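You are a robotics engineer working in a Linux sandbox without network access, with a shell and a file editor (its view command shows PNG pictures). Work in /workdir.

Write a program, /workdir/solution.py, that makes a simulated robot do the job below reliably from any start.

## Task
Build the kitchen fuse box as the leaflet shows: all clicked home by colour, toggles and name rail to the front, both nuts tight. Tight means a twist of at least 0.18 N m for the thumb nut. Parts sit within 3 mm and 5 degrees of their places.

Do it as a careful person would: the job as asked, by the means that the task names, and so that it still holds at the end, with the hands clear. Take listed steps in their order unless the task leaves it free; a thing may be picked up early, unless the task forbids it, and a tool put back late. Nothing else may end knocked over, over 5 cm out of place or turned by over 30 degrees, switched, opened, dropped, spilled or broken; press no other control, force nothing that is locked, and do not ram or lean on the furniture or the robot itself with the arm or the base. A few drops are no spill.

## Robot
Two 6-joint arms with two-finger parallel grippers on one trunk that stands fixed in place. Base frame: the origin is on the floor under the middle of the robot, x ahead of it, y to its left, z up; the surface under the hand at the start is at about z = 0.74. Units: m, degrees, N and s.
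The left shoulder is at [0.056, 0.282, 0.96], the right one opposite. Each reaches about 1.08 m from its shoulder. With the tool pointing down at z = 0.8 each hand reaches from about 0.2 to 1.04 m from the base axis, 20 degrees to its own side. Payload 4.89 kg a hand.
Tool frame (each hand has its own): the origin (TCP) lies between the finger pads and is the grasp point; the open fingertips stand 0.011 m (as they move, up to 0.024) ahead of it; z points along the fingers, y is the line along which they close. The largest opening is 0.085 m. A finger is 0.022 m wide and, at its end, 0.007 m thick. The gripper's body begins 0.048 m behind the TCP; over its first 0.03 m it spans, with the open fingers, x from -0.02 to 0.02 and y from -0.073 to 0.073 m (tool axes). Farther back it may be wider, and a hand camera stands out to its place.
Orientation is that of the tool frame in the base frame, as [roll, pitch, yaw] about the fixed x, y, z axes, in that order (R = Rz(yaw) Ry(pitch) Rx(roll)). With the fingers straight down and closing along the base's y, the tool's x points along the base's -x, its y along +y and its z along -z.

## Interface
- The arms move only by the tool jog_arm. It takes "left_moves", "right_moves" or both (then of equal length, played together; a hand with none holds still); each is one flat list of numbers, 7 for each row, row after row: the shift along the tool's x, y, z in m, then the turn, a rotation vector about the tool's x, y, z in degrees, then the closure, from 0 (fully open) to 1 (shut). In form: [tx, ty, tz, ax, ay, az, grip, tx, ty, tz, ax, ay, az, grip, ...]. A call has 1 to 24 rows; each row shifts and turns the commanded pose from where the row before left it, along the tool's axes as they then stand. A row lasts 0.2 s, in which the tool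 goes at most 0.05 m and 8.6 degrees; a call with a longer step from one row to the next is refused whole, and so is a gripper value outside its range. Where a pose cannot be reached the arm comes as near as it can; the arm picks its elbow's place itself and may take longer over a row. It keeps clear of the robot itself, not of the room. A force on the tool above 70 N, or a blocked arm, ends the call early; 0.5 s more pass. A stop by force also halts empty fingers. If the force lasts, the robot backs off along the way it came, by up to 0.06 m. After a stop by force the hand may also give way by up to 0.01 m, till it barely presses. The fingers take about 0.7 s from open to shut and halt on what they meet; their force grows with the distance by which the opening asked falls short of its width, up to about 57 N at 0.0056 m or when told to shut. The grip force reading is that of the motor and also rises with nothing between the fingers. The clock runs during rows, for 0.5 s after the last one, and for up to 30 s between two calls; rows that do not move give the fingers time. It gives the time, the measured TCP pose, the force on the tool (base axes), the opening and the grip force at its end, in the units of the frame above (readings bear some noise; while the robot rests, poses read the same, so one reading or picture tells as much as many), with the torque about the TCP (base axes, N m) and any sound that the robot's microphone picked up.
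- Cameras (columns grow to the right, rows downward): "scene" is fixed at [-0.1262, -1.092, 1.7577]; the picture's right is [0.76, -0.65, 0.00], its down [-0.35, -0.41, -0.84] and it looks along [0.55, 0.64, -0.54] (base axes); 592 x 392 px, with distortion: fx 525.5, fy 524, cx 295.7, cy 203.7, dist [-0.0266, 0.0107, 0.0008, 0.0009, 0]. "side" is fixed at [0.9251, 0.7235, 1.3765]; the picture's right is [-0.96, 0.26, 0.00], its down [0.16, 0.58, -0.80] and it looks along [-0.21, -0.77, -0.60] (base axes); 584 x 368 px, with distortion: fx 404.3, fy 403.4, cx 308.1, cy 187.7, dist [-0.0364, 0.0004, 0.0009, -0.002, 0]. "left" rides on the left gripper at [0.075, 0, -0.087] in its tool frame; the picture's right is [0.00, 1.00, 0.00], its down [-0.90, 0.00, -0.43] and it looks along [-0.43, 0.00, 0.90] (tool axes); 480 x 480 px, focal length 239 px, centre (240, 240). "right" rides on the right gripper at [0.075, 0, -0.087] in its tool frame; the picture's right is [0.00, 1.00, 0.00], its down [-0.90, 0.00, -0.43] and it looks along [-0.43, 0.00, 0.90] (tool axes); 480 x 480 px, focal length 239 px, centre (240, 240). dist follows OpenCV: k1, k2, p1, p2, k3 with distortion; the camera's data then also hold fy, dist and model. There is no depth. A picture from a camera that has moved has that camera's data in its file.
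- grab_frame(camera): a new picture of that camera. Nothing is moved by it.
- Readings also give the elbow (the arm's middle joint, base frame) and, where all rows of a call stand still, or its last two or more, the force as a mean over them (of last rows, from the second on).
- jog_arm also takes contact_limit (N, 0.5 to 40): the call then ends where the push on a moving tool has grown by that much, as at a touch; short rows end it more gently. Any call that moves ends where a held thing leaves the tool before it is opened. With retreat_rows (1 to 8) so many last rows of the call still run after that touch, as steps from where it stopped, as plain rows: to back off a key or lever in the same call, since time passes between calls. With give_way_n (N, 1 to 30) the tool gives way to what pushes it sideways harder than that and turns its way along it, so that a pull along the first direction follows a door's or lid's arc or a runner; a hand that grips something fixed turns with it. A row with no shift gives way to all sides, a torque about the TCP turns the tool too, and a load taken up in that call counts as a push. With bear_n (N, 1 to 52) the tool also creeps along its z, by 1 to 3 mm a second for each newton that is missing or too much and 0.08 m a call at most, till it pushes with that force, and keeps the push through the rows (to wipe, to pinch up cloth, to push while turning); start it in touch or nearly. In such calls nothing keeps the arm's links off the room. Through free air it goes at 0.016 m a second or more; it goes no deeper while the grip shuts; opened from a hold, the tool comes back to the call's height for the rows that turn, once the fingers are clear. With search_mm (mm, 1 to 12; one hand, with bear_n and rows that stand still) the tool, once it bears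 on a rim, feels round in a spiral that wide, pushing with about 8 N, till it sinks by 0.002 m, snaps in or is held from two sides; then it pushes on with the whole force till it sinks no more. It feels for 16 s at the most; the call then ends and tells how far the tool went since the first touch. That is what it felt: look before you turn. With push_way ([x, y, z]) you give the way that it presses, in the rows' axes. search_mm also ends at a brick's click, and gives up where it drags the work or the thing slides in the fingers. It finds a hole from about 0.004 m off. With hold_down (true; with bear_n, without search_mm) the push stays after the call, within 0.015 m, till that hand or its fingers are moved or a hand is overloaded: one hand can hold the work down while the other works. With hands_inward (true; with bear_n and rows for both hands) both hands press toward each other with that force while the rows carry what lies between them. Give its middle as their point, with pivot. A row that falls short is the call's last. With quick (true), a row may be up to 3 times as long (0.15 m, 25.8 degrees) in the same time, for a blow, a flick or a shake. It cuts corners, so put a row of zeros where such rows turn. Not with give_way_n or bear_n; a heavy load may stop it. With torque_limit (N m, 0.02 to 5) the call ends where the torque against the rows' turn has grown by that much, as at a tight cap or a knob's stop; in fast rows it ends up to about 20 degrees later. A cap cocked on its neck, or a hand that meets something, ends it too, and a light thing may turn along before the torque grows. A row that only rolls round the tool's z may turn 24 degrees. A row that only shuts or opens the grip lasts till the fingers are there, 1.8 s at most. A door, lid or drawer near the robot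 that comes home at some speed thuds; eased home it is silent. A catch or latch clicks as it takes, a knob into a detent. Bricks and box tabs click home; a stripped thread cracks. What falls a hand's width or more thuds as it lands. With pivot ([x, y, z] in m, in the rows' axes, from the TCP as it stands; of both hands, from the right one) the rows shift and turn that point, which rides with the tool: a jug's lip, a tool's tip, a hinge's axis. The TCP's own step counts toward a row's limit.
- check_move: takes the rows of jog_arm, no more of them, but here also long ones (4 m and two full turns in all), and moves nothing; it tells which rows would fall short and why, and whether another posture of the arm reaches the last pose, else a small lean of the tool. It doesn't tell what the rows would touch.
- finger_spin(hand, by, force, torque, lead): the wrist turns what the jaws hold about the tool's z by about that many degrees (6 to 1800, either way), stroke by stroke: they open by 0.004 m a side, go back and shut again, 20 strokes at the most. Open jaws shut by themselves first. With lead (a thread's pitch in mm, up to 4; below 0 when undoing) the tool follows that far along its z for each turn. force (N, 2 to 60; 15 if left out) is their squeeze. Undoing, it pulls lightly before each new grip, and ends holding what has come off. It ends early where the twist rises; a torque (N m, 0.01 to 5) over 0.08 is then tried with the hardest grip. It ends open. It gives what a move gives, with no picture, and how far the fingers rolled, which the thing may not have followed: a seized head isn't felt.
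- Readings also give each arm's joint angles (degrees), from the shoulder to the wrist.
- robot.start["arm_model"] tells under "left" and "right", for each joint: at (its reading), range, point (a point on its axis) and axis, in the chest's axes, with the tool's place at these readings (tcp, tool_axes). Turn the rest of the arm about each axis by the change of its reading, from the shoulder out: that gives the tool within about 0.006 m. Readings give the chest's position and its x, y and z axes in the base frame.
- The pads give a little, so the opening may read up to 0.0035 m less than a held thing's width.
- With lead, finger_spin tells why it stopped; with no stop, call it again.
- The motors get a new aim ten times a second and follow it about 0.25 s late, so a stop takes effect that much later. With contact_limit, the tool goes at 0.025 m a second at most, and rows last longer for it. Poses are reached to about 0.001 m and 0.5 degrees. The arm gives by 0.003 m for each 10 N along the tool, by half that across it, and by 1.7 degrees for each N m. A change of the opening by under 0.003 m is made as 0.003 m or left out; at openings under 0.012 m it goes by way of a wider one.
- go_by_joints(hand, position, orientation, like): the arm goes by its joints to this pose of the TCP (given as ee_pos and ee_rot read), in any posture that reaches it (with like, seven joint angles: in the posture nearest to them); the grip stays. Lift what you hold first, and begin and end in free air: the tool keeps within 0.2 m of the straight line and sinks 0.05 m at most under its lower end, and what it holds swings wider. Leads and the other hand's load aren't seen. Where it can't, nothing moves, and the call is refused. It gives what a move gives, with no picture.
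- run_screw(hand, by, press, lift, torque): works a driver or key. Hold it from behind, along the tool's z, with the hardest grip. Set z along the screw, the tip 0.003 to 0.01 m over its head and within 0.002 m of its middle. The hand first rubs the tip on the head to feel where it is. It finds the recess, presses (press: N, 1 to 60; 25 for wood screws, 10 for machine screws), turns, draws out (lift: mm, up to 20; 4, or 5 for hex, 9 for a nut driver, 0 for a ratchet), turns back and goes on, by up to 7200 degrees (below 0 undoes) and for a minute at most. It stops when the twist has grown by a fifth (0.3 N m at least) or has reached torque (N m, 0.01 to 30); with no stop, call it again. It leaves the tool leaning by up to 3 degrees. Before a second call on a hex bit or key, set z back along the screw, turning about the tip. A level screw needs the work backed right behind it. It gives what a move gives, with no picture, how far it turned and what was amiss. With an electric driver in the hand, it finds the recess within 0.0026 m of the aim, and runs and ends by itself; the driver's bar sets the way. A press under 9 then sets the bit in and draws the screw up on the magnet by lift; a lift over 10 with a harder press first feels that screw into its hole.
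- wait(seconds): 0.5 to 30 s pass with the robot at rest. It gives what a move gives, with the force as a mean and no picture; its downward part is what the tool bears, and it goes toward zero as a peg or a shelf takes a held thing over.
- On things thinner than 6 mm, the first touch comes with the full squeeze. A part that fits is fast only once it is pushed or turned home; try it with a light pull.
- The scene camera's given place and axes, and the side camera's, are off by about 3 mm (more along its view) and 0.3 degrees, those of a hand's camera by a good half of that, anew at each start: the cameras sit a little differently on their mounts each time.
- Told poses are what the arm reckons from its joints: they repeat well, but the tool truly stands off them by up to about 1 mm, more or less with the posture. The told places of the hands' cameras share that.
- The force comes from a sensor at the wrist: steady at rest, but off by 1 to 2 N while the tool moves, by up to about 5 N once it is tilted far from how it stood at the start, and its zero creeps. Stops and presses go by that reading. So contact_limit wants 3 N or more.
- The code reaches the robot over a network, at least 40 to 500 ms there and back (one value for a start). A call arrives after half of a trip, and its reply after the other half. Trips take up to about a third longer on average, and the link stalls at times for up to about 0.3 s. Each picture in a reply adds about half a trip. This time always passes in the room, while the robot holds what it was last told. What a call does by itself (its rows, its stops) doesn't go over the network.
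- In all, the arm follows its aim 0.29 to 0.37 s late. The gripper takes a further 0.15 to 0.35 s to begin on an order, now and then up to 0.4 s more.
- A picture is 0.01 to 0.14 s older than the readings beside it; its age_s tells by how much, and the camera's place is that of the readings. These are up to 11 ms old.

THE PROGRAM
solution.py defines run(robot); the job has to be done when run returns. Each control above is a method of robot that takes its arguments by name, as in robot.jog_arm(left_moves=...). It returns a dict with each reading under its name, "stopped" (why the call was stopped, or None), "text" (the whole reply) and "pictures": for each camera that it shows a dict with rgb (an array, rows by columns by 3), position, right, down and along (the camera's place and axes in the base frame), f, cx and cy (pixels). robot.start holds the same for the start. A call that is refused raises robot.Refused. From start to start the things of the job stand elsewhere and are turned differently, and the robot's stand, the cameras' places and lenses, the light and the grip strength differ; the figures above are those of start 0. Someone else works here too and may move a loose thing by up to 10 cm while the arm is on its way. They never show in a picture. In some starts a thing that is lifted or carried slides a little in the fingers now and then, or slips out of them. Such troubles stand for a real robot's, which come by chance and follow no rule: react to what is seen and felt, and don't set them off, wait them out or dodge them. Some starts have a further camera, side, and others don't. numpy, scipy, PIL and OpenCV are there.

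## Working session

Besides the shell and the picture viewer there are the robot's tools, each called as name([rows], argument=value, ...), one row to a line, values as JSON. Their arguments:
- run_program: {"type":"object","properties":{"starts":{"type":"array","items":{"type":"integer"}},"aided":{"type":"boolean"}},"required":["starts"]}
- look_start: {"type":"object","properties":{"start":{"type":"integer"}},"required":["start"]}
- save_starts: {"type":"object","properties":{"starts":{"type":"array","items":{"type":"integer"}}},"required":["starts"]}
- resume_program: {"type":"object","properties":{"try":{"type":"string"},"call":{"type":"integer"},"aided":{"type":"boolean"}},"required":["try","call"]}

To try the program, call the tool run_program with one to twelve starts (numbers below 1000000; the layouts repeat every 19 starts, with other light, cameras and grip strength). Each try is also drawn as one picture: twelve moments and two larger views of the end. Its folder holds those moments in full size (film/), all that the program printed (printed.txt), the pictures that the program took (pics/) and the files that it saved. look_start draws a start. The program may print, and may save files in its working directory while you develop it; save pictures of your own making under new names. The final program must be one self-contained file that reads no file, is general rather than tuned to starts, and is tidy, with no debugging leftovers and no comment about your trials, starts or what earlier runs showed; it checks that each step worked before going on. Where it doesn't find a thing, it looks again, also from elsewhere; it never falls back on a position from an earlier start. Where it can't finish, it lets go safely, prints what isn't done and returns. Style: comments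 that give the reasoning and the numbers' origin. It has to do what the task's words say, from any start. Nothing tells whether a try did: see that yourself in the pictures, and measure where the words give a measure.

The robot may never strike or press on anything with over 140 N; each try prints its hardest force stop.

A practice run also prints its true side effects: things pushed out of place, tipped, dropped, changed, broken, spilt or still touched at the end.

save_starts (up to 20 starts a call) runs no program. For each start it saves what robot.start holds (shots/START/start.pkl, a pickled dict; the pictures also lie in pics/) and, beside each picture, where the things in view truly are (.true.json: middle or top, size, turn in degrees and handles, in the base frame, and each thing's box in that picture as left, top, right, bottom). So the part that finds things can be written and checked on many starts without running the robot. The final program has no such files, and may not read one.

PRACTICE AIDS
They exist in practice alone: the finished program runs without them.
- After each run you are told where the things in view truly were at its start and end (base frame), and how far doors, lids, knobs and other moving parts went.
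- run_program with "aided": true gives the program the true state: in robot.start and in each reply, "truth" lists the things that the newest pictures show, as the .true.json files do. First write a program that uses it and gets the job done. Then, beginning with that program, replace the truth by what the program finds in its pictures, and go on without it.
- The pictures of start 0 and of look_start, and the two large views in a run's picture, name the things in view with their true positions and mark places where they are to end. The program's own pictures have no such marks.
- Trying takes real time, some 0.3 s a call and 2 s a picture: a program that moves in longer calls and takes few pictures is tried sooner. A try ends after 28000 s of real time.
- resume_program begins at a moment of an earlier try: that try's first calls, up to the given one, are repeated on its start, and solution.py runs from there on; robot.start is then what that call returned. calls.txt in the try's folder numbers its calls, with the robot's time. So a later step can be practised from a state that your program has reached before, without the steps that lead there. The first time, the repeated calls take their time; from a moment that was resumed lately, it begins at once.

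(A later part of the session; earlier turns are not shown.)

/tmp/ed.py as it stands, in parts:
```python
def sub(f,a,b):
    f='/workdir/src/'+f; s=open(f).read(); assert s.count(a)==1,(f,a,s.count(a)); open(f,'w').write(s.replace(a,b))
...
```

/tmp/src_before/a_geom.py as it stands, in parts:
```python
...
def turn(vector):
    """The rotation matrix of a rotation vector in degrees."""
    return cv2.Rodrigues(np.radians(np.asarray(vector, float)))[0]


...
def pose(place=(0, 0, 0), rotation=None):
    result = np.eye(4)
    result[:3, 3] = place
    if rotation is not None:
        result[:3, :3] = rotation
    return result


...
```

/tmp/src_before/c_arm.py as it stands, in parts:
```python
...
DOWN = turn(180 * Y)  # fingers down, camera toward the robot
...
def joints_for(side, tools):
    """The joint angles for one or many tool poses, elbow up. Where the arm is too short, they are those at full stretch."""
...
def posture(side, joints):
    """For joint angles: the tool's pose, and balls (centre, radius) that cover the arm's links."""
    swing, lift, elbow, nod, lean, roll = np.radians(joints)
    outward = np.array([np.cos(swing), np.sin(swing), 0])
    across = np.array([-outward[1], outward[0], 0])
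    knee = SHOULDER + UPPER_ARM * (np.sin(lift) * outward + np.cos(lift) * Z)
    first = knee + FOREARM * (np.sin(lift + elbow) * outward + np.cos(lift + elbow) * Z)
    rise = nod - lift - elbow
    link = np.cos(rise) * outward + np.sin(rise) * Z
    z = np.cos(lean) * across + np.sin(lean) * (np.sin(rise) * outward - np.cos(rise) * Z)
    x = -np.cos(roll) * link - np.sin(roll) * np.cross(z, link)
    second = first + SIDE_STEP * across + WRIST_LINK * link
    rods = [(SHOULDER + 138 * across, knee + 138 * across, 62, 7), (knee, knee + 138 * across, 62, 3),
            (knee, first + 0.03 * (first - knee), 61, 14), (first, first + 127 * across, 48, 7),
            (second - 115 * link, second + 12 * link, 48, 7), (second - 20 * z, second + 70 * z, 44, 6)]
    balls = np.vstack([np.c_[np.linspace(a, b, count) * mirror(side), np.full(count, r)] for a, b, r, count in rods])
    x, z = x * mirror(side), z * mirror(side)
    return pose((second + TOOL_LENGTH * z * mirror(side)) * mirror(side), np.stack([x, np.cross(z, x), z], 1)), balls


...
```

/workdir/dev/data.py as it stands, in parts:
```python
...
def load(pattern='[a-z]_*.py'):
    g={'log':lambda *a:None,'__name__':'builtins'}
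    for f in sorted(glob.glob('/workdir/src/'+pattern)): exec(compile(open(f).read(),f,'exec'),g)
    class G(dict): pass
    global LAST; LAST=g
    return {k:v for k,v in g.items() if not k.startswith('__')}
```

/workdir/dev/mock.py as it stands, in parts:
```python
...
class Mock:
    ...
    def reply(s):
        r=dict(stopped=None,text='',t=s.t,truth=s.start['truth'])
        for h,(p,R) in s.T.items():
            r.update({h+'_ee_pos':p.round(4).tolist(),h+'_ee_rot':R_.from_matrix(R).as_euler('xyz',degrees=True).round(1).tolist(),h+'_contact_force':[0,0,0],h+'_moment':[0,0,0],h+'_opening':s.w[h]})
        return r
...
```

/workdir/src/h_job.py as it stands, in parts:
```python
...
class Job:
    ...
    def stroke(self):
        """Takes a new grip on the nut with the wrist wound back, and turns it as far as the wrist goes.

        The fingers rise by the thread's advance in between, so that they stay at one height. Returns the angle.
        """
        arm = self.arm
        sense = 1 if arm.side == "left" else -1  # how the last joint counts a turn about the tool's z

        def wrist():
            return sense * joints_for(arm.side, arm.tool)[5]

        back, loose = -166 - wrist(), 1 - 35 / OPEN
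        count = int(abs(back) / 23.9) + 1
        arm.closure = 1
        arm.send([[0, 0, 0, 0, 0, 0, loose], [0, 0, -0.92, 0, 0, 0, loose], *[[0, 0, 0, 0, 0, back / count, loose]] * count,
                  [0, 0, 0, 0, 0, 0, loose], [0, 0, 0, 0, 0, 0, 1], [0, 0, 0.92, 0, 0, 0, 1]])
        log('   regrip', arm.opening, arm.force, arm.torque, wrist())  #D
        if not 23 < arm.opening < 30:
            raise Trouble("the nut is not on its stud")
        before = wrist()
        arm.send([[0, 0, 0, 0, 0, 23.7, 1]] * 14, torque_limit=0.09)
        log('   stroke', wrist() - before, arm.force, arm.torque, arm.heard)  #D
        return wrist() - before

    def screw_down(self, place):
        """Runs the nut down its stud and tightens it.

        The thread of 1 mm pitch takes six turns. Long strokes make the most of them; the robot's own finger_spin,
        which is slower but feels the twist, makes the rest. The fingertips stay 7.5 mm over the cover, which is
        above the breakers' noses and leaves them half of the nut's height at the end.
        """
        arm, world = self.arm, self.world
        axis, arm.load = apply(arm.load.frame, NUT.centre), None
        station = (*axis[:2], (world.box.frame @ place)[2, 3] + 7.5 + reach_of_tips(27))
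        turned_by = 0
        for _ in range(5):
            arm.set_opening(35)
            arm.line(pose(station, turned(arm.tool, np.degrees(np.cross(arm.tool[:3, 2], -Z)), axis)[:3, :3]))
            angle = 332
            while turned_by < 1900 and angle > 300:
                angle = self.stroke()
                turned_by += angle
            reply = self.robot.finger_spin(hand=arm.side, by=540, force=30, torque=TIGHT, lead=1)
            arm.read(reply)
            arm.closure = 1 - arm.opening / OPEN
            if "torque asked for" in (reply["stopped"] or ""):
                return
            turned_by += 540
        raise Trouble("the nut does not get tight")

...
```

```bash
cd /workdir; cat src/e_vision.py
```

```text
# ---------------------------------------------------------------------------------------------------- seeing
# Things are found in two stages: templates of their view from above are run over the picture, then each good
# match is fitted by its edges and judged by how well its edges and colours agree with the picture.

SEEN, SURE = 0.45, 0.62  # scores from which a part counts as found, and as needing no better explanation


def tint(rgb):
    """Log brightness and two log colour ratios, which do not change with the amount of light."""
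    log = np.log(np.maximum(rgb, 0) + 8)
    return np.stack([log.mean(-1), log[..., 0] - log[..., 1], log[..., 2] - log[..., 1]], -1)


def likeness(seen, expected):
    """From 0 to 1, how like an expected tint a seen one is. Shade and glare change hue least and brightness most."""
    size = np.linalg.norm(expected[..., 1:], axis=-1)
    way, change = unit(expected[..., 1:] + 1e-6), seen - expected
    along = (change[..., 1] * way[..., 0] + change[..., 2] * way[..., 1]) / (0.11 + 0.3 * size)
    across = (change[..., 1] * way[..., 1] - change[..., 2] * way[..., 0]) / (0.11 + 0.1 * size)
    return np.exp(-0.5 * (along ** 2 + across ** 2 + (change[..., 0] / 0.42) ** 2))


def trace(scene, origin, ways):
    """For rays into a scene of (shape, pose): the distance, colour and normal at the first hit, and whose it is."""
    depth, owner = np.full(len(ways), 1e5), np.full(len(ways), -1)
    colour, normal = np.tile(np.array(COLOURS["table"], float), (len(ways), 1)), np.zeros((len(ways), 3))
    for i, (shape, frame) in enumerate(scene):
        start, local = apply(inverse(frame), origin), ways @ frame[:3, :3]
        middle = shape.middle - start
        near = np.flatnonzero(middle @ middle - (local @ middle) ** 2 < shape.radius ** 2)
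        if len(near):
            reach, face = shape.cast(start, local[near])
            first = reach < depth[near]
            near, face = near[first], face[first]
            depth[near], owner[near] = reach[first], i
            colour[near], normal[near] = shape.colours[shape.solid_of[face]], shape.normals[face] @ frame[:3, :3].T
    return depth, colour, normal, owner


def shaded(colour, normal):
    """The light comes from above: upright faces show about three quarters as bright."""
    return colour * (0.75 + 0.25 * np.maximum(normal[:, 2:], 0))


class Picture:
    """A hand camera's picture, evened out for light, with the camera's pose and the part that the hand leaves free."""

    def __init__(self, shot, mount, opening):
        axes = Rotation.from_matrix(np.stack([shot["right"], shot["down"], shot["along"]], 1)).as_matrix()
        self.tool = pose(np.multiply(shot["position"], 1000), axes) @ inverse(CAMERA)
        self.camera = self.tool @ mount
        self.eye = self.camera[:3, 3]
        self.focal, self.centre = shot["f"], np.array([shot["cx"], shot["cy"]]) - 0.5
        self.free = np.ones(shot["rgb"].shape[:2], np.uint8)
        for corners, _ in hand_solids(opening)[:9]:
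            cv2.fillConvexPoly(self.free, cv2.convexHull(self.project(apply(self.tool, corners)).astype(np.int32)), 0)
        self.free = cv2.erode(self.free, np.ones((5, 5), np.uint8), borderValue=0)
        # Table, plate, cover and paper are all light grey, and some of them fill a part of every picture.
        rgb = shot["rgb"].astype(np.float32)
        samples = cv2.blur(rgb, (3, 3))[::4, ::4][self.free[::4, ::4] > 0]
        tints = tint(samples)
        pale = np.linalg.norm(tints[:, 1:], axis=1) < 0.3
        pale &= tints[:, 0] > np.percentile(tints[:, 0], 95) - 0.5
        self.rgb = rgb * (np.float32((176, 180, 178)) / np.median(samples[pale] if pale.any() else samples, axis=0))
        self.smooth = cv2.GaussianBlur(self.rgb, (0, 0), 0.8)

    def project(self, points):
        local = apply(inverse(self.camera), points)
        return self.focal * local[:, :2] / np.maximum(local[:, 2:], 5) + self.centre

    def rays(self, pixels):
        return unit(np.c_[(pixels - self.centre) / self.focal, np.ones(len(pixels))]) @ self.camera[:3, :3].T

    def shows(self, pixels):
        column, row = np.clip(np.round(pixels), 0, np.subtract(self.free.shape[::-1], 1)).astype(int).T
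        return self.free[row, column] > 0

    @staticmethod
    def sample(image, pixels):
        pixels = pixels.astype(np.float32)
        return cv2.remap(image, pixels[..., 0], pixels[..., 1], cv2.INTER_CUBIC, borderMode=cv2.BORDER_REPLICATE)

    def crossings(self, points, ways):
        """For points on edges: their pixels, the edges' normals in the picture, and pixels per mm across the edge."""
        pixels = self.project(points)
        along = unit(self.project(points + 0.5 * ways) - pixels)
        normals = np.c_[-along[:, 1], along[:, 0]]
        gain = np.stack([dot(self.project(points + 0.1 * axis) - pixels, normals) for axis in np.eye(3)], 1) / 0.1
        return pixels, normals, gain

    def steps(self, pixels, normals, contrast, reach):
        """Looks across each edge for steps in colour: where they are, to a fraction of a pixel, and how clear (1 is plain).

        Where a strong contrast is expected, only steps that go the expected way count.
        """
        offsets = np.arange(-reach - 1.5, reach + 1.6, 0.5)
        along = normals[:, ::-1] * (1, -1)
        line = pixels[:, None] + offsets[:, None] * normals[:, None]
        colours = sum(self.sample(self.rgb, line + side * along[:, None]) for side in (-1.5, -0.5, 0.5, 1.5)) / 4
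        change = colours[:, 4:] - colours[:, :-4] + colours[:, 3:-1] - colours[:, 1:-3]
        strong = np.linalg.norm(contrast, axis=1, keepdims=True) > 0.45
        slope = np.where(strong, dot(change, unit(contrast)[:, None]), np.linalg.norm(change, axis=2))
        before, peak, after = slope[:, :-2], slope[:, 1:-1], slope[:, 2:]
        place = offsets[3:-3] + 0.25 * np.clip((before - after) / np.minimum(before - 2 * peak + after, -1e-6), -1, 1)
        level = colours[:, 3:-3].mean(2) + 25
        return place, np.where((peak >= before) & (peak > after), np.maximum(peak / level - 0.07, 0) / 0.3, 0)


def most_met(clearness, effects, reach):
    """Of several trial moves, given by how far each shifts every edge, how well each lands the edges on steps."""
    met = cv2.dilate(clearness.astype(np.float32), np.ones((1, 5)))
    index = np.clip(np.round(2 * (effects + reach)), 0, met.shape[1] - 1).astype(int)
    return met[np.arange(len(met))[:, None], index].mean(0)


def find_mount(shot):
    """The camera's place on the hand, from the light strips on the sides of the open fingers; the nominal one if unclear.

    Each strip lies between a dark pad and a dark finger, so its long edges show on any background. Its rear end
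    and the pad's tip show in most lights. A mark is a point, the way of its edge and the way to the lighter side.
    """
    inner, outer, rear = 43.75, 48.85, -26.5
    marks = [((11, side * y, z), Z, side * np.sign(47 - y) * Y) for side in (-1, 1) for y in (inner, outer) for z in range(-24, -6, 2)]
    marks += [((11, side * y, rear), Y, Z) for side in (-1, 1) for y in np.linspace(inner + 1.5, outer - 1.5, 9)]
    marks += [((x, side * OPEN / 2, 11), X, Z) for side in (-1, 1) for x in np.linspace(-6, 6, 9)]
    points, ways, inward = np.array(marks, float).transpose(1, 0, 2)
    picture, mount = Picture(shot, CAMERA, OPEN), CAMERA
    for reach in (16, 2):
        picture.camera = picture.tool @ mount
        pixels, normals, gain = picture.crossings(apply(picture.tool, points), ways @ picture.tool[:3, :3].T)
        gain = gain @ picture.tool[:3, :3]
        place, clearness = picture.steps(pixels, normals, np.sign(dot(gain, inward))[:, None] * np.ones(3), reach)
        trials = np.array(list(itertools.product(np.linspace(-0.3, 0.3, 21) * reach, repeat=3)))
        shift = trials[most_met(np.tanh(clearness / 2), -gain @ trials.T, reach).argmax()] * (reach > 2)
        for tolerance in (2, 1, 0.5):
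            trust = np.tanh(clearness) / (1 + ((place + (gain @ shift)[:, None]) / tolerance) ** 2) ** 2
            misses, weights = place[np.arange(len(place)), trust.argmax(1)], np.sqrt(trust.max(1))
            shift = np.linalg.lstsq(-gain * weights[:, None], misses * weights, rcond=None)[0]
        mount = shifted(mount, shift)
    return mount if weights[:36].mean() > 0.6 and weights[36:].mean() > 0.4 else CAMERA


def outline(picture, shape, frame, scene):
    """The edge points of a shape that should show in the picture, with the contrast expected across each.

    Those are left out that lie close to another edge, be it the shape's own or one that would be there without it.
    """
    points, ways = apply(frame, shape.edge_points), shape.edge_ways @ frame[:3, :3].T
    distance = np.linalg.norm(points - picture.eye, axis=1)
    chosen = np.flatnonzero(picture.shows(picture.project(points)) & (np.abs(dot(ways, points - picture.eye)) < 0.93 * distance))
    chosen = chosen[::len(chosen) // 700 + 1]
    pixels, normals, _ = picture.crossings(points[chosen], ways[chosen])
    sides = picture.rays(np.vstack([pixels + offset * normals for offset in (-0.25, 0.25, -1.5, 1.5)]))
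    depth, colour, normal, _ = trace([(shape, frame)] + scene, picture.eye, sides)
    depth, colour = depth.reshape(4, -1), np.log(shaded(colour, normal) + 8).reshape(4, -1, 3)
    normal = normal.reshape(4, -1, 3)
    contrast = colour[1] - colour[0]
    real = (np.abs(contrast).max(1) > 0.02) | (dot(normal[0], normal[1]) < 0.85) | (np.abs(depth[0] - depth[1]) > 4)
    alone = (np.abs(colour[2:] - colour[:2]).max((0, 2)) < np.maximum(0.1, 0.4 * np.abs(contrast).max(1)))
    keep = np.flatnonzero((np.abs(depth[:2].min(0) - distance[chosen]) < 0.012 * distance[chosen]) & real & alone)
    if len(keep):
        sides = picture.rays(np.vstack([pixels[keep] + offset * normals[keep] for offset in (-3, 3)]))
        behind = np.log(trace(scene, picture.eye, sides)[1] + 8).reshape(2, -1, 3)
        keep = keep[dot(behind[1] - behind[0], contrast[keep]) <= 0.5 * dot(contrast[keep], contrast[keep]) + 0.02]
    return chosen[keep], contrast[keep]


def evidence(picture, shape, frame, chosen, contrast, span, axes):
    """For chosen edge points: the steps near each, how each point shifts as the shape moves, and what it is worth.

    The last result is where each point's step lies if the whole shape has shifted in the picture so as to meet most.
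    """
    points, middle = apply(frame, shape.edge_points[chosen]), apply(frame, shape.middle)
    pixels, normals, gain = picture.crossings(points, shape.edge_ways[chosen] @ frame[:3, :3].T)
    place, clearness = picture.steps(pixels, normals, contrast, span)
    clearness = np.tanh(clearness) * np.clip(np.linalg.norm(contrast, axis=1, keepdims=True) / 0.6, 0.3, 1)
    effect = np.c_[gain @ axes, np.radians(np.cross(points - middle, gain) @ axes)]
    # A point is good to about 0.5 pixels, and all points of one edge share an error of about 0.3.
    _, edge, lengths = np.unique(shape.ends[chosen] @ (1, 10000), return_inverse=True, return_counts=True)
    worth = 1 / (0.5 ** 2 + lengths[edge] * 0.3 ** 2)
    shifts = np.array(list(itertools.product(np.arange(-span, span + 0.1), repeat=2)))
    votes = most_met(clearness * worth[:, None], normals @ shifts.T, span) * (1 - 0.08 * (shifts ** 2).sum(1) / span ** 2)
    return place, clearness, effect, worth, normals @ shifts[votes.argmax()]


def fit(pictures, shape, frame, scene, spread, reach=5, axes=np.eye(3)):
    """Moves a shape till its edges lie on those in the pictures.

    spread: how far the given pose may be off, along and about the axes. reach: the same in pixels.
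    """
    moved = np.zeros(6)
    for stage, span in enumerate((reach, 3, 2)):
        if stage < 2:
            outlines = [(picture, *outline(picture, shape, frame, scene)) for picture in pictures]
        found = [evidence(picture, shape, frame, chosen, contrast, span, axes) for picture, chosen, contrast in outlines if len(chosen) >= 12]
        if not found:
            break
        place, clearness, effect, worth, shift = map(np.concatenate, zip(*found))
        expected, each = shift * (stage == 0), np.arange(len(place))  # the shift keeps parallel edges from being mixed up
        for tolerance in ((2.5, 2, 1.5, 1), (1.5, 1, 0.7), (0.7, 0.5))[stage]:
            trust = clearness / (1 + ((place - expected[:, None]) / tolerance) ** 2) ** 2
            best = trust.argmax(1)
            weights = trust[each, best] * worth
            change = np.linalg.solve(effect.T * weights @ effect + np.diag(np.power(spread, -2.0)),
                                     effect.T @ (weights * place[each, best]) - moved / np.square(spread))
            expected = effect @ change
        moved += change
        frame = shifted(turned(frame, axes @ change[3:], apply(frame, shape.middle)), axes @ change[:3])
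    return frame


def agreement(picture, kind, frame, scene):
    """How well a picture bears out a pose, from 0 to 1, and which share of the part it shows."""
    shape = kind.shape
    corners = picture.project(apply(frame, shape.corners))
    low, high = np.maximum(corners.min(0), -200), np.minimum(corners.max(0), 700)
    chosen, contrast = outline(picture, shape, frame, scene)
    if len(chosen) < 12:
        return 0.0, 0.0
    grid = np.stack(np.meshgrid(*np.linspace(low, high, 34).T), -1).reshape(-1, 2)
    depth, colour, normal, owner = trace([(kind.plain, frame)], picture.eye, picture.rays(grid))
    own = np.flatnonzero(owner == 0)
    seen = own[picture.shows(grid[own]) & (trace(scene, picture.eye, picture.rays(grid[own]))[0] > depth[own] - 1)]
    if len(seen) < 12:
        return 0.0, 0.0
    # Each material has its say, so that a toggle or a brass strip on the wrong side tells.
    alike = likeness(tint(picture.sample(picture.smooth, grid[seen][None])[0]), tint(shaded(colour[seen], normal[seen])))
    _, material, counts = np.unique(colour[seen] @ (1, 1e3, 1e6), return_inverse=True, return_counts=True)
    colours = np.exp(np.average(np.log(0.01 + np.bincount(material, alike) / counts), weights=np.sqrt(counts)))
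    pixels, normals, _ = picture.crossings(apply(frame, shape.edge_points[chosen]), shape.edge_ways[chosen] @ frame[:3, :3].T)
    place, clearness = picture.steps(pixels, normals, contrast, 2)
    edges = np.average((np.minimum(1, 2 * clearness) * np.exp(-0.5 * (place / 0.8) ** 2)).max(1),
                       weights=np.clip(np.linalg.norm(contrast, axis=1) / 0.6, 0.15, 1))
    return edges * np.sqrt(colours), len(seen) / len(own)


Sighting = collections.namedtuple("Sighting", "score share frame")


def judged(pictures, kind, frame, scene):
    """A pose with its agreement in some pictures; each counts by the share of the part that it shows."""
    scores, shares = np.array([agreement(picture, kind, frame, scene) for picture in pictures]).T
    return Sighting(scores @ shares / max(shares.sum(), 1e-9), shares.mean(), frame)


def fitted(pictures, kind, frame, scene, *limits):
    return judged(pictures, kind, fit(pictures, kind.shape, frame, scene, *limits), scene)


def nudged(picture, kind, frame, scene):
    """A pose shifted to suit one picture, by the millimetre or two by which views from different postures disagree."""
    return fitted([picture], kind, frame, scene, (1.5, 1.5, 0.7, 0.1, 0.1, 0.3), 5)


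CELL, LEVEL, WAYS = 2.5, 5.0, 12  # the template search's steps: mm across, mm up, and edge directions per half turn


def spread_out(points, count):
    """The indices of that many points, each as far as can be from those before it."""
    chosen, distance = [], np.full(len(points), np.inf)
    for _ in range(count):
        chosen.append(distance.argmax())
        distance = np.minimum(distance, np.linalg.norm(points - points[chosen[-1]], axis=1))
    return np.array(chosen)


@functools.lru_cache(maxsize=None)
def template(kind, stance):
    """What shows of a part from straight above: 40 edge points with their headings, and 40 coloured points."""
    frame, eye = kind.stances[stance], 1e4 * Z
    scene = [(kind.plain, frame)]
    points, ways = apply(frame, kind.plain.edge_points), kind.plain.edge_ways @ frame[:3, :3].T
    sides = [trace(scene, eye, unit(points + s * np.cross(Z, ways) - eye)) for s in (-1.2, 1.2)]
    heights = [np.where(owner == 0, eye[2] - depth, -5) for depth, _, _, owner in sides]
    differ = (np.abs(sides[0][1] - sides[1][1]).max(1) > 35) | (np.minimum(*heights) < 0)
    edges = np.flatnonzero(differ & (np.abs(np.maximum(*heights) - points[:, 2]) < 3) & (np.abs(ways[:, 2]) < 0.8))
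    edges = edges[spread_out(points[edges], 40)]
    grid = np.random.default_rng(0).uniform(points.min(0), points.max(0), (1200, 3)) * (1, 1, 0)
    depth, colour, _, owner = trace(scene, eye, unit(grid - eye))
    grid, colour = (eye + unit(grid - eye) * depth[:, None])[owner == 0], colour[owner == 0]
    materials, material, counts = np.unique(colour, axis=0, return_inverse=True, return_counts=True)
    # Strong colours and small patches get more than their share, as they tell most.
    shares = np.sqrt(counts) * (0.5 + np.linalg.norm(tint(materials)[:, 1:], axis=1))
    faces = [(point, tuple(materials[i])) for i, count in enumerate(np.floor(40 * shares / shares.sum()).astype(int)) if count
             for point in grid[material == i][spread_out(grid[material == i][:3 * count], count)]]
    return points[edges], np.degrees(np.arctan2(ways[edges, 1], ways[edges, 0])), faces


def explained(picture, scene):
    """Which of a picture's pixels have the colour that the known scene gives them, and which lie at one of its edges."""
    size = picture.free.shape[::-1]
    pixels = np.stack(np.meshgrid(*(np.arange(1, n, 3) for n in size)), -1)
    _, colour, normal, owner = trace(scene, picture.eye, picture.rays(pixels.reshape(-1, 2)))
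    expected = tint(shaded(colour, normal)).reshape(*pixels.shape[:2], 3).astype(np.float32)
    same = (likeness(tint(picture.smooth[1::3, 1::3]), expected) > 0.4) & (owner >= 0).reshape(pixels.shape[:2])
    edge = cv2.morphologyEx(expected, cv2.MORPH_GRADIENT, np.ones((3, 3))).max(2) > 0.1
    return [cv2.resize(mask.astype(np.float32), size) for mask in (same, edge)]


class Overhead:
    """A picture as seen from straight above, level by level, between two corners in x and y.

    What the known scene explains does not speak for a new part, or matches on the box would crowd out all others.
    """

    def __init__(self, picture, low, high, scene):
        self.picture, self.low = picture, np.array(low[:2])
        self.size = tuple(int(n) for n in np.subtract(high[:2], low[:2]) // CELL + 1)
        blur = max(0.5, 0.4 * CELL * picture.focal / abs(picture.eye[2] - MAT))
        self.sources = tint(cv2.GaussianBlur(picture.rgb, (0, 0), blur)), np.dstack([picture.free, *explained(picture, scene)])
        self.layers, self.maps = {}, {}

    def layer(self, level):
        """At one height: the tints, what is hidden or explained, and the edges' strength and doubled direction."""
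        if level not in self.layers:
            picture = self.picture
            corner = np.array([*self.low, MAT + level * LEVEL])
            to_camera = picture.camera[:3, :3].T @ np.stack([CELL * X, CELL * Y, corner - picture.eye], 1)
            lens = np.array([[picture.focal, 0, picture.centre[0]], [0, picture.focal, picture.centre[1]], [0, 0, 1]])
            tints, masks = (cv2.warpPerspective(source, lens @ to_camera, self.size, flags=cv2.INTER_LINEAR | cv2.WARP_INVERSE_MAP) for source in self.sources)
            ahead = np.add.outer(to_camera[2, 1] * np.arange(self.size[1]), to_camera[2, 0] * np.arange(self.size[0])) + to_camera[2, 2] > 0
            hidden = cv2.erode(masks[..., 0] * ahead, np.ones((3, 3))) < 0.99
            dx, dy = (cv2.Sobel(tints, cv2.CV_32F, *order, scale=0.25) for order in ((1, 0), (0, 1)))
            power = dot(dx, dx) + dot(dy, dy) + 1e-6
            strength = np.minimum(np.tanh(power / 0.02), 1 - 0.65 * masks[..., 2])
            self.layers[level] = tints, hidden, 1 - 0.65 * masks[..., 1], strength, (dot(dy, dy) - dot(dx, dx)) / power, -2 * dot(dx, dy) / power
        return self.layers[level]

    def map(self, level, what):
        """From 0 to 3, how well each cell suits an edge (what: its direction's number) or a face (what: its colour)."""
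        if (level, what) not in self.maps:
            tints, hidden, novelty, strength, cosine, sine = self.layer(level)
            if isinstance(what, tuple):
                suits = np.minimum(likeness(tints, tint(np.float32(what))), novelty)
            else:
                along = np.maximum(np.float32(np.cos(2 * np.pi * what / WAYS)) * cosine + np.float32(np.sin(2 * np.pi * what / WAYS)) * sine, 0)
                suits = cv2.dilate(strength * along ** 2, cv2.getStructuringElement(cv2.MORPH_CROSS, (3, 3)))
            suits = (3.49 * suits + 0.3).astype(np.uint8)
            suits[hidden] = 1
            self.maps[level, what] = np.pad(suits, 70)
        return self.maps[level, what]

    def matches(self, kind, stance, count, floor=0):
        """The poses at which a part in one stance, that high over the mat, matches best, each with its score from 0 to 1."""
        points, headings, faces = template(kind, stance)
        points = np.vstack([points] + [point for point, _ in faces])
        levels = np.round((points[:, 2] + floor) / LEVEL).astype(int).tolist()
        step = min(12, np.degrees(2.4 * CELL / np.linalg.norm(points[:, :2], axis=1).max()))
        yaws = [0] if kind.round and not stance else np.arange(0, 360, step)
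        width, height = self.size
        best, best_yaw = np.zeros((height, width), np.uint8), np.zeros((height, width), np.uint8)
        for i, yaw in enumerate(yaws):
            cells = (np.round(points @ turn(yaw * Z).T / CELL).astype(int) + 70).tolist()
            whats = (np.round((headings + yaw) * WAYS / 180).astype(int) % WAYS).tolist() + [colour for _, colour in faces]
            total = np.zeros_like(best)
            for (x, y, _), level, what in zip(cells, levels, whats):
                total += self.map(level, what)[y:y + height, x:x + width]
            best_yaw[total > best] = i
            np.maximum(best, total, out=best)
        found = []
        for _ in range(count):
            y, x = np.unravel_index(best.argmax(), best.shape)
            place = (*(self.low + CELL * np.array([x, y])), MAT + floor)
            found.append((best[y, x] / 3 / len(points), pose(place, turn(yaws[best_yaw[y, x]] * Z)) @ kind.stances[stance]))
            cv2.circle(best, (int(x), int(y)), int(0.35 * kind.shape.radius / CELL) + 3, 0, -1)
        return found


def ground_under(points, scene):
    """The height of the highest thing under (or over) each point. Things that lean do not count: they overhang."""
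    above = points.mean(0) + 1e4 * Z
    ways = unit(points - above)
    return above[2] + ways[:, 2] * trace([item for item in scene if np.abs(item[1][2, :3]).max() > 0.999], above, ways)[0]


def rested(picture, kind, frame, scene):
    """A pose moved along the line of sight, which keeps its look, till it stands on what is under it.

    The part's rim is left out, as it may seem to overlap a neighbour.
    """
    for _ in range(3):
        middle, points = apply(frame, kind.centre), apply(frame, kind.bulk.edge_points)
        if kind is BUSBAR and frame[2, 2] > 0.97:  # in its rest, it hangs by its flange
            points = apply(frame, list(itertools.product(range(-60, 61, 20), (-9, 0), [8])))
        points[:, :2] += (middle - points)[:, :2] * np.minimum(1, 3.5 / (np.linalg.norm((middle - points)[:, :2], axis=1, keepdims=True) + 1e-9))
        rise = np.clip(np.percentile(ground_under(points, scene) - points[:, 2], 98), -40, 90)
        frame = shifted(frame, (middle - picture.eye) * rise / (middle - picture.eye)[2])
    return frame


def steady(kind, frame, scene):
    """Whether a part could stay in a flat pose: it tips unless there is ground round its centre."""
    ring = apply(frame, kind.centre) + 6 * np.array([X, Y, -X, -Y])
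    return kind is BUSBAR or ground_under(ring, scene).min() > apply(frame, kind.bulk.corners)[:, 2].min() - 3


def lookalikes(kind, frame):
    """A pose, and those turned by half a turn that have the same outline but differ in a toggle, rail or strip."""
    middle, frames = apply(frame, kind.shape.middle), [frame]
    for axis in (frame[:3, 2], Z):
        other = turned(frame, 180 * axis, middle)
        if all(apart(known @ twin, other)[1] > 40 for known in frames for twin in kind.twins):
            frames.append(other)
    return frames


def best_of(sightings):
    return max(sightings, key=lambda sighting: sighting.score)


def levelled(kind, frame):
    """The nearest pose in which the part could lie on a level top."""
    ups = [twin[:3, :3].T @ rest[2, :3] for rest in kind.rests for twin in kind.twins]
    up = frame[:3, :3] @ max(ups, key=lambda up: up @ frame[2, :3])
    return turned(frame, np.degrees(np.arccos(min(1, up[2]))) * unit(np.cross(up, Z)), apply(frame, kind.centre))


def lies_flat(kind, frame):
    return apart(frame, levelled(kind, frame))[1] < 1


def fit_lying(pictures, kind, frame, scene, reach=5):
    """Fits a part that lies flat and about as posed, either way round.

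    One picture tells little about distance and tilt, so these are taken from what the part lies on.
    """
    def either_way(start):
        return [fitted(pictures, kind, other, scene, spread, reach) for other in lookalikes(kind, start) if other is start or lies_flat(kind, other)]

    spread = (8, 8, 0.3, 0.2, 0.2, 0.01 if kind.round and abs(frame[2, 2]) > 0.9 else 8)
    start = rested(pictures[0], kind, levelled(kind, frame), scene)
    result = best_of(either_way(start))
    if result.score < SURE:  # it may have locked on to the wrong one of two parallel edges
        again = rested(pictures[0], kind, fit(pictures, kind.shape, start, scene, spread, 2 * reach), scene)
        result = best_of([result] + either_way(again))
    return result


def may_lean(kind, frame, scene):
    """Whether a step or a neighbour is known within 5 mm of a part, for it to lean on."""
    points = apply(frame, kind.bulk.edge_points)
    points = points + 5 * unit((points - apply(frame, kind.centre)) * (1, 1, 0))
    above = points.mean(0) + 1e4 * Z
    return np.ptp(trace(scene, above, unit(points - above))[0]) > 3


def fit_leaning(pictures, kind, frame, scene):
    """Fits a part in any pose, which takes pictures from several sides. It is taken to lie flat if that suits them too."""
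    def rescored(sighting):
        scores, shares, _ = zip(*(nudged(picture, kind, sighting.frame, scene) for picture in pictures))
        return sighting._replace(score=np.dot(scores, shares) / max(sum(shares), 1e-9))

    for reach in (9, 5):
        frame = fit(pictures, kind.shape, frame, scene, (8, 8, 8, 8, 8, 8), reach)
    leaning = best_of(fitted(pictures, kind, other, scene, (3, 3, 3, 4, 4, 4), 3) for other in lookalikes(kind, frame))
    if leaning.score < 0.28:
        return leaning
    flat, leaning = rescored(fit_lying(pictures, kind, leaning.frame, scene, 3)), rescored(leaning)
    return flat if flat.score > (0.96 if may_lean(kind, leaning.frame, scene) else 0.75) * leaning.score else leaning


def fit_held(picture, kind, frame, scene):
    """Fits a part between the pads, where it can only slide down and swing. It is taken to have stayed put unless
    the picture clearly says otherwise, as one picture tells little about a move along the line of sight.
    """
    axes, stiff = picture.tool[:3, :3], np.array((1, 1, 1, 1, 0.1, 0.01) if kind.round else 1)
    result = fitted([picture], kind, frame, scene, stiff * (0.5, 0.3, 0.5, 0.6, 1.5, 0.4), 4, axes)
    pads = apply(picture.tool, 15 * Z)
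    starts = [shifted(turned(frame, swing * axes[:, 1], pads), -drop * Z) for swing in (0, -8, 8, -18, 18) for drop in (0, 5, 11)]
    others = [fitted([picture], kind, start, scene, stiff * (1.2, 0.3, 3, 0.8, 3, 0.4), 8, axes) for start in starts]
    other = best_of(other._replace(score=other.score / (1 + apart(frame, other.frame)[1] / 30)) for other in others)
    log('   held %.2f other %.2f moved' % (result[0], other[0]), axes.T @ (result[2] - frame)[:3, 3], axes.T @ (other[2] - frame)[:3, 3], axes.T @ turn_of(other[2] @ inverse(frame)))  #D
    return other if other.score > 1.15 * result.score + 0.03 else result
```

```bash
cd /workdir; cat dev/wrap.py dev/b.sh dev/ed.py dev/lg.sh dev/p1.py dev/toy.py
```

```text
# ---- dev logging
import time as _time, traceback as _tb
np.set_printoptions(precision=2, suppress=True, linewidth=200)
_LIMIT = 950
_S = dict(t=0, calls=0, truth=None, pics=2, out=None)
def log(*a):
    if a[0] == 'TROUBLE': _S['tr'] = _S.get('tr', 0) + 1
    if _S['out'] is None: _S['out'] = open('log.txt', 'w')
    print('%6.1f c%d' % (_S['t'], _S['calls']), *[round(float(x), 2) if isinstance(x, (float, np.floating)) else x for x in a], file=_S['out'], flush=True)
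_NAMES = {'cover': 'fuse box cover', 'yellow breaker': 'hob breaker', 'blue breaker': 'appliance breaker', 'grey breaker': 'socket breaker', 'red breaker': 'light breaker', 'busbar': 'comb busbar'}
def note(job, picture):
    import pickle
    arm = job.arm; w = job.world
    st = dict(side=arm.side, mount=arm.mount, opening=arm.opening, site=w.site, box=w.box.frame, done=job.done, built=_S.get('built'), leaning=[bool(p.pictures) for p in w.parts], load=arm.load and arm.load.kind.name, hold=arm.hold,
              parts=[(p.kind.name, p.frame) for p in w.parts], truth=_S['truth'], t=_S['t'], pic=_S['pics'], tool=picture.tool)
    with open('notes.pkl', 'ab') as f: pickle.dump(st, f)
    msg = ''
    if arm.load is not None and _S['truth']:
        k = arm.load.kind; mid = apply(arm.load.frame, k.shape.middle)
        c = [t for t in _S['truth'] if t['name'] == _NAMES.get(k.name, k.name)]
        if c:
            t = min(c, key=lambda t: np.linalg.norm(np.array(t['centre']) * 1000 - mid))
            msg = ('true-est', arm.tool[:3, :3].T @ (np.array(t['centre']) * 1000 - mid), 'tilt', t['tilt'])
    log('  pic', _S['pics'], arm.side, *msg)
class _Spy:
    def __init__(s, r): s.r = r; s.start = r.start; s.Refused = r.Refused
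    def __getattr__(s, n):
        def f(**k):
            if _S['t'] > _LIMIT or _S.get('tr', 0) > 14: raise SystemError('dev limit')
            r = getattr(s.r, n)(**k); _S['calls'] += 1
            if 't' in r: _S['t'] = r['t']
            if n == 'finger_spin': log('  SPIN', k, r['text'][-420:].replace(chr(10), ' | '))
            if n == 'grab_frame': _S['truth'] = r.get('truth'); _S['pics'] += 1
            if r.get('stopped') and 'changed by as much' not in r['stopped']: log('  STOP', r['stopped'])
            if 'heard' in r.get('text', '') and 'snap' not in r['text']: log('  HEARD', [l for l in r['text'].splitlines() if 'heard' in l])
            return r
        return f
_run = run
def run(robot):
    try: _run(_Spy(robot))
    except Exception: log(_tb.format_exc()); print(_tb.format_exc()[-100:])
    log('END cpu', _time.process_time())
#!/bin/bash
# b.sh extra-files... : all of src + extras -> solution.py
cd /workdir; cat src/*.py "$@" > solution.py
def sub(f,a,b):
    f='/workdir/src/'+f; s=open(f).read(); assert s.count(a)==1,(f,a,s.count(a)); open(f,'w').write(s.replace(a,b))
def between(f,a,b,new):
    f='/workdir/src/'+f; s=open(f).read(); assert s.count(a)==1,(f,a,s.count(a)); i=s.index(a); j=s.index(b,i) if b else len(s); open(f,'w').write(s[:i]+new+s[j:])
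#!/bin/bash
# lg.sh run [from-t] [to-t] [grep -v pattern]
sed '/Traceback/,$d' /workdir/runs/$1/log.txt | awk -v a=${2:-0} -v b=${3:-9999} '$1>=a && $1<=b' | grep -Ev "${4:-XXXX}" | sed -E 's/ +/ /g; s/\[ /[/g; s/ \]/]/g; s/^ //; s/\.[0-9] c[0-9]+//; s/-0\.([] ])/0\1/g; s/([0-9])\.([] ])/\1\2/g; s/(\.[0-9])[0-9]([] ][^a-z0-9]|\])/\1\2/g; s/stopped in row//; s/; the commanded pose is now the measured one//' | cut -c1-170
# planner over all layouts, kinematic only
from v2 import *
g=load('[a-h]_*.py'); globals().update(g)
import data; CAR=[]; data.LAST['log']=lambda *a: (CAR.append(a[1]) if a[0]=='   carry' else None, print(*a) if V else None)
from mock import Mock
KIND={'fuse box cover':COVER,'earth leakage switch':SWITCH,'hob breaker':BREAKERS['yellow'],'appliance breaker':BREAKERS['blue'],'socket breaker':BREAKERS['grey'],'light breaker':BREAKERS['red'],'neutral bar':NEUTRAL_BAR,'earth bar':EARTH_BAR,'comb busbar':BUSBAR,'thumb nut':NUT}
V=sys.argv[-1]=="v"
def setup(L,flip):
    m=Mock(L); job=Job(m); w=job.world; w.site=w.box.frame=pose((*BOX[L],MAT),turn(-90*Z)); w.box.score=1; seen=[]
    for t in truth_of(L):
        if t['name'] not in KIND: continue
        k=KIND[t['name']]; c=np.array(t['centre'])*1000
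        if any(np.linalg.norm(c-s)<5 for s in seen): continue
        seen.append(c)
        if t['tilt']<30: f=pose(rotation=turn(t['yaw']*Z))
        else:
            r=k.rests[1]; long=r[:3,1] if k is SWITCH else r[:3,0]
            f=pose(rotation=turn((t['yaw']+(90 if k is SWITCH else 0)+180*flip-np.degrees(np.arctan2(long[1],long[0])))*Z)@r[:3,:3])
        f=shifted(f,c-apply(f,k.shape.middle)); low=apply(f,k.shape.corners)[:,2].min()
        if k is not BUSBAR: f=shifted(f,((MAT if low>745 else MAT+TABLE)-low)*Z)
        w.parts.append(Part(k,f,1))
    return m,job
if __name__=='__main__':
 for L in map(int,sys.argv[1].split(',')):
  for flip in(0,1):
    m,job=setup(L,flip); w=job.world; out=[]; t0=time.time()
    job.park(); job.arm=job.arms[1]
    try:
      for kind,place in STEPS:
        o=''
        for n in range(6):
            mv=job.plan(kind,pose(place),0); job.use(mv.arm); arm=job.arm; part=mv.part
            o+=f"{arm.side[0].upper()}{lean_of(part.frame@mv.grasp):.0f}/{lean_of(mv.target@mv.grasp):.0f}({mv.cost:.0f})"+(mv.facts.split(')')[0]+')' if not mv.facts.startswith('(0, 0)') else '')+('' if part.kind is kind else '!'+part.kind.name)
            job.travel(backed(part.frame@mv.approach,STANDOFF),mv.opening); arm.line(part.frame@mv.approach); arm.set_opening(mv.width); arm.load,arm.hold,arm.width=part,inverse(mv.grasp),mv.width
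            arm.line(shifted(arm.tool,HOVER*Z)); job.travel(shifted(mv.target,w.site[:3,:3]@kind.entry[0] if mv.seats else HOVER*Z)@mv.grasp); arm.line(mv.target@mv.grasp); job.let_go(mv.release); o+=str(CAR[-1]).replace(' ','').replace('(','[').replace(')',']'); part.frame=mv.target
            if mv.seats: w.build_in(part,pose(place)); break
        else: o+='FAIL'
        out.append(o)
    except Exception as e:
        out.append('EXC '+repr(e))
        if V: raise
    print(L,flip,'t=%.0f cpu=%.0f'%(m.t,time.time()-t0),' '.join(out),flush=True)
# toy world with rendered pictures: runs the whole program offline to find logic errors. usage: toy.py layout seed droprate [first step] [last step]
from p1 import *
import traceback; R_=Rotation
G=data.LAST
class Toy(Mock):
    def __init__(s,L,seed,rate):
        super().__init__(L); s.rng=np.random.default_rng(seed); s.rate=rate
        _,job=setup(L,seed%2); s.things=job.world.parts; s.box=job.world.site; s.held=None; s.heard=''; s.spun=0; s.cpu=0; s.sunk=0
        s.start=dict(s.start); s.start['pictures']={h:s.shot(h) for h in s.T}
    def tool(s,h): return pose(s.T[h][0]*1000,s.T[h][1])
    def scene(s,wo=None): return [(WORKPLACE,s.box),(BASE.shape,s.box)]+[(p.kind.shape,p.frame) for p in s.things if p is not wo]
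    def shot(s,h):
        t0=time.process_time(); cam=s.tool(h)@CAMERA; u=np.indices((480,480))[::-1].reshape(2,-1).T+0.5
        rays=unit(np.c_[(u-240)/239,np.ones(len(u))])@cam[:3,:3].T; im=np.zeros((len(u),3)); sc=s.scene()
        for i in range(0,len(u),20000):
            _,c,n,_=trace(sc,cam[:3,3],rays[i:i+20000]); im[i:i+20000]=shaded(c,n)*(1+0.08*n[:,:1]+0.04*n[:,1:2])
        im=cv2.GaussianBlur(im.reshape(480,480,3),(0,0),0.7)+s.rng.normal(0,3,(480,480,3)); s.cpu+=time.process_time()-t0
        return dict(rgb=im.clip(0,255).astype(np.uint8),position=cam[:3,3]/1000,right=cam[:3,0],down=cam[:3,1],along=cam[:3,2],f=239.,cx=240.,cy=240.)
    def grab_frame(s,camera): s.t+=.4; return dict(pictures={camera:s.shot(camera)})
    def seat_of(s,p):
        for k,pl in STEPS:
            f=s.box@pose(pl)
            if k is p.kind and np.linalg.norm((f-p.frame)[:2,3])<3 and p.frame[2,2]>.99: return f
    def floor(s,p):
        f=s.seat_of(p)
        if f is not None: return p.frame[2,3]-f[2,3]-(max(0,7.9-s.spun/360) if p.kind is NUT else 0 if p.kind is COVER or getattr(p,'home',0) else 1.2)
        pts=apply(p.frame,p.kind.bulk.edge_points); return (pts[:,2]-ground_under(pts,[(Shape2,s.box)])).min()
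    def fall(s,p):
        c=apply(p.frame,p.kind.centre)
        for i in range(200):
            r=p.kind.rests[s.rng.integers(p.kind is BUSBAR,len(p.kind.rests))] if p.kind is not COVER else p.kind.rests[0]
            f=pose((*(c[:2]+s.rng.normal(0,20+i,2)),MAT+50),turn(s.rng.uniform(0,360)*Z))@r; pts=apply(f,p.kind.bulk.edge_points); g=ground_under(pts,s.scene(p))
            if np.ptp(g)<1 and g.min()>MAT-12 and g.max()<MAT+1: break
        p.frame=shifted(f,(g-pts[:,2]).max()*Z); print('  fell',p.kind.name,(inverse(s.box)@p.frame)[:3,3],p.frame[2,:3])
    def jog_arm(s,**k):
        h='left' if 'left_moves' in k else 'right'; rows=np.reshape(k[h+'_moves'],(-1,7)); stopped=None; heard=''; s.calls+=1; s.t+=.8; assert 1<=len(rows)<=24
        drop=s.rng.integers(len(rows)) if s.held and len(rows)>11 and not k.get('torque_limit') and s.rng.random()<s.rate else -1
        for i,r in enumerate(rows):
            assert np.linalg.norm(r[:3])<=.05 and (np.linalg.norm(r[3:6])<=8.6 or not r[:5].any() and abs(r[5])<=24) and 0<=r[6]<=1,r
            n=int(np.linalg.norm(r[:3])/.001)+1 if s.held and len(rows)<8 else 1; s.t+=max(.2,np.linalg.norm(r[:3])/.025*('contact_limit' in k))
            for _ in range(n):
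                p,R=s.T[h]; s.T[h]=(p+R@r[:3]/n,R@R_.from_rotvec(r[3:6]/n,degrees=True).as_matrix())
                up=min(s.sunk,max(0,(R@r[:3])[2]/n)); s.sunk-=up; s.T[h]=(s.T[h][0]-up*Z,s.T[h][1])
                if s.held:
                    part,hold=s.held; part.frame=s.tool(h)@hold
                    if part.kind is NUT and s.seat_of(part) is not None and not r[:5].any():
                        s.spun+=r[5]
                        if s.spun>7.9*360 and k.get('torque_limit'): stopped='torque'
                    gap=s.floor(part) if len(rows)<8 else 1
                    if gap<-0.01 and (R@r[:3])[2]<0:
                        if 'contact_limit' not in k and s.seat_of(part) is not None and part.kind not in (NUT,COVER): part.home=1; heard='heard: snap'; gap=min(0,s.floor(part))
                        s.T[h]=(s.T[h][0]-gap*Z/1000,s.T[h][1]); part.frame=s.tool(h)@hold
                        if 'contact_limit' in k: stopped='touch'; break
                        s.sunk-=gap/1000
            want=.085*(1-r[6])
            if i==drop: part=s.held[0]; s.held=None; s.fall(part); s.w[h]=0; stopped='left'; break
            if s.held and want>s.w[h]+.001:
                part=s.held[0]; s.held=None
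                if s.seat_of(part) is None and s.floor(part)>4: print('  released at',(inverse(s.box)@part.frame)[:3,3],part.frame[2,:3]); s.fall(part)
                elif part.kind is not NUT and s.seat_of(part) is not None: part.frame=shifted(part.frame,-s.floor(part)*Z)
                elif part.kind is NUT and s.seat_of(part) is not None: part.frame=shifted(part.frame,-s.floor(part)*Z)
            if not s.held:
                if want<s.w[h]-.002 and r[6]==1:
                    for part in s.things:
                        q=apply(inverse(s.tool(h))@part.frame,SKIN(part.kind)); tip=reach_of_tips(20); q=q[(abs(q[:,0])<11)&(q[:,2]<tip-1)&(q[:,2]>tip-37)&(abs(q[:,1])<s.w[h]*500+.5)]
                        if len(q) and s.w[h]>.05 or len(q) and np.ptp(q[:,1])>3:
                            for _ in range(2):
                                tip=reach_of_tips(min(85,np.ptp(q[:,1]))); q=apply(inverse(s.tool(h))@part.frame,SKIN(part.kind)); q=q[(abs(q[:,0])<11)&(q[:,2]<tip-1)&(q[:,2]>tip-37)&(abs(q[:,1])<s.w[h]*500+.5)]
                                if not len(q): break
                            if not len(q): continue
                            hold=shifted(inverse(s.tool(h))@part.frame,-(q[:,1].max()+q[:,1].min())/2*Y); a=np.abs(hold[1,:3]).argmax(); ax=hold[:3,a]*np.sign(hold[1,a])
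                            if part.kind is not NUT: hold=turned(hold,np.degrees(np.cross(ax,Y)),15*Z)
                            s.held=(part,hold); want=np.ptp(q[:,1])/1000*(ax[1]>.995 or part.kind is NUT) or G['JOB'].width/1000
                            if part.kind is NUT and s.seat_of(part) is None: s.spun=0
                            break
                s.w[h]=want
            if stopped: break
        r=s.reply(); r.update(stopped=stopped,text=heard); s.sunk*=bool(s.held); r[h+'_contact_force']=[0,0,1900*s.sunk]
        if s.spun>7.9*360: r[h+'_moment']=[0,0,.45]
        return r
    def finger_spin(s,hand,**k): s.spun=3000; s.held=None; s.w[hand]=.035; r=s.reply(); r['stopped']='twist'; return r
Shape2=Shape(FURNITURE[:2]); SKIN=functools.lru_cache(None)(lambda k:skin(k.solids+[box((900,950),(0,1),(0,1),'black')],1.5))
if __name__=='__main__':
    L,seed,rate=int(sys.argv[1]),int(sys.argv[2]),float(sys.argv[3]); toy=Toy(L,seed,rate)
    G['log']=lambda *a: print('%5.0f'%toy.t,*a,flush=True) if not a[0].startswith(('   press','   box','   held','   carry','   shut','   contact','   tighten','   put','   regrip')) else None
    if len(sys.argv)>4:
        G['STEPS']=[STEPS[i] for i in eval(sys.argv[4])]; G['log']=lambda *a: print('%5.0f'%toy.t,*a,flush=True)
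    G['note']=lambda *a:None; G['find_mount']=lambda shot:CAMERA.copy()
    pick=Job.pick
    def pick2(self,m): G['JOB']=m; pick(self,m)
    Job.pick=pick2; t0=time.process_time()
    G['run'](toy); print('END t',toy.t,'cpu',time.process_time()-t0-toy.cpu)
```

```bash
cd /workdir/dev; export OMP_NUM_THREADS=1 OPENBLAS_NUM_THREADS=1
python - <<'E'
from ed import *
sub('h_job.py','sense = 1 if arm.side == "left" else -1','sense = -1 if arm.side == "left" else 1')
sub('h_job.py','''if "torque asked for" in (reply["stopped"] or ""):''','''if "torque asked for" in reply["text"]:''')
sub('c_arm.py','''(first, first + 127 * across, 48, 7),
            (second - 115 * link, second + 12 * link, 48, 7)''','''(first, first + 127 * across, 42, 7),
            (second - 112 * link, second + 10 * link, 42, 7)''')
E
python - <<'E'
from v2 import *
g=load('[a-h]_*.py'); globals().update(g)
for side in('left','right'):
    t=pose((700,0,900),DOWN)
    print(side, joints_for(side,t)[5], joints_for(side,t@pose(rotation=turn(20*Z)))[5])
E
cat e6.py; grep -h "SPIN" ../runs/011_start*/log.txt | head -5 | cut -c1-600
```

```text
left 23.193463836330135 3.193463836330137
right 23.193463836330135 43.19346383633013

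# ---- experiment: chosen steps with drops put in
_RCD = [[646,-197],[685,-136],[605,-250],[705,-250],[661,-361],[844,134],[521,-296],[780,-95],[596,-113],[747,-269],[602,-145],[506,-33],[755,-150],[755,-200],[879,-266],[736,-318],[513,19],[664,-177],[818,-250]]
# per layout: (step index, [(carry number in that step, share of the way)])
_PLAN = {0: [(10,[]),(11,[]),(12,[])], 2: [(10,[]),(12,[]),(11,[])], 9: [(10,[]),(12,[]),(11,[])], 5: [(10,[(0,.45)]),(11,[(0,.5)]),(12,[(0,.8)])],
         6: [(1,[]),(0,[(0,.5)]),(2,[(1,.6)])], 18: [(0,[]),(1,[]),(2,[])], 7: [(0,[]),(1,[]),(2,[(0,.5)])],
         3: [(2,[(0,.6)]),(3,[(0,.3)]),(4,[(0,.9)]),(5,[(0,.2)])], 12: [(3,[(0,.12)]),(4,[(0,.5)]),(5,[(0,.95)]),(6,[(0,.7)])],
         13: [(2,[(0,.95)]),(3,[(0,.85)]),(4,[(0,.15)]),(5,[(0,.7)])], 1: [(9,[(0,.5)]),(10,[(0,.85)]),(11,[(0,.95)])], 16: [(0,[(1,.92)]),(1,[(1,.5)]),(2,[(1,.9)])]}
_D = dict(drops=[], n=0)
_follow, _travel, _seat = Arm.follow, Arm.travel, Job.seat
def _travel2(self, *a, **k):
    _D['share'] = None
    if self.load is not None:
        _D['share'] = dict(_D['drops']).get(_D['n']); _D['n'] += 1
    try: return _travel(self, *a, **k)
    finally: _D['share'] = None
def _follow2(self, path, **o):
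    if _D.get('share') is None: return _follow(self, path, **o)
    n = max(2, int(len(path) * _D['share'])); _D['share'] = None
    steps = [inverse(a) @ b for a, b in zip([self.tool] + path, path)][:n + 3]
    rows = [[*s[:3, 3], *turn_of(s), 1 if i < n - 2 else max(0, 1 - (self.width + 12) / OPEN)] for i, s in enumerate(steps)]
    log('DROP', self.load.kind.name, apply(inverse(_D['job'].world.site) @ path[min(n, len(path) - 1)] @ self.hold, self.load.kind.centre))
    self.send(rows + [[0, 0, 0, 0, 0, 0, rows[-1][6]]] * 2 + [[0, 0, 0, 0, 0, 0, 1]])
def _seat2(self, move, place):
    if move.part.kind is BUSBAR and _D['n'] > 0:
        self.set_aside(self.world.site[:3, :3] @ BUSBAR.rests[1][:3, :3]); return
    return _seat(self, move, place)
Arm.follow, Arm.travel, Job.seat = _follow2, _travel2, _seat2
def _build(self):
    _D['job'] = self
    c = [np.array(t['centre'][:2]) * 1000 for t in self.robot.start['truth'] if t['name'] == 'earth leakage switch']
    L = int(np.linalg.norm(np.array(_RCD) - c[0], axis=1).argmin()) if c else 0
    log('LAYOUT', L)
    for self.arm in self.arms:
        self.picture(self.robot.start["pictures"][self.arm.side])
        if self.arm is self.arms[0]: self.park()
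    for i, drops in _PLAN.get(L, _PLAN[0]):
        kind, place = STEPS[i]; log('STEP', kind.name); _D.update(drops=drops, n=0 if i != 9 else 0); _S['built'] = _S.get('built', [])
        self.fit_in(kind, pose(place)); self.done += 1; _S['built'] = _S['built'] + [i] * (i != 9)
Job.build = _build
_LIMIT = 500
 218.6 c67   SPIN {'hand': 'right', 'by': 900, 'force': 30, 'torque': 0.27, 'lead': 1.0} 0, -0.2, 0.3] | right_mean force: [0.09, -0.14, 0.35] | right_moment: [0.02, 0.01, -0.01] | right_opening: 0.0405 | right_grip_force: 0.2 | right_joint angles: [6.2, 52.1, 0.0, 54.5, 107.2, 90.2, 79.9] | right_elbow: [0.392, -0.377, 1.221] | chest position: [0.0, 0.0, 0.9601] | chest axes: [[1.0, 0.0, 0.0], [0.0, 1.0, 0.0], [0.0, 0.0, 1.0]] | fingers rolled: 793.0 | strokes: 6 | stopped: the twist at the wrist rose to the torque asked for
```

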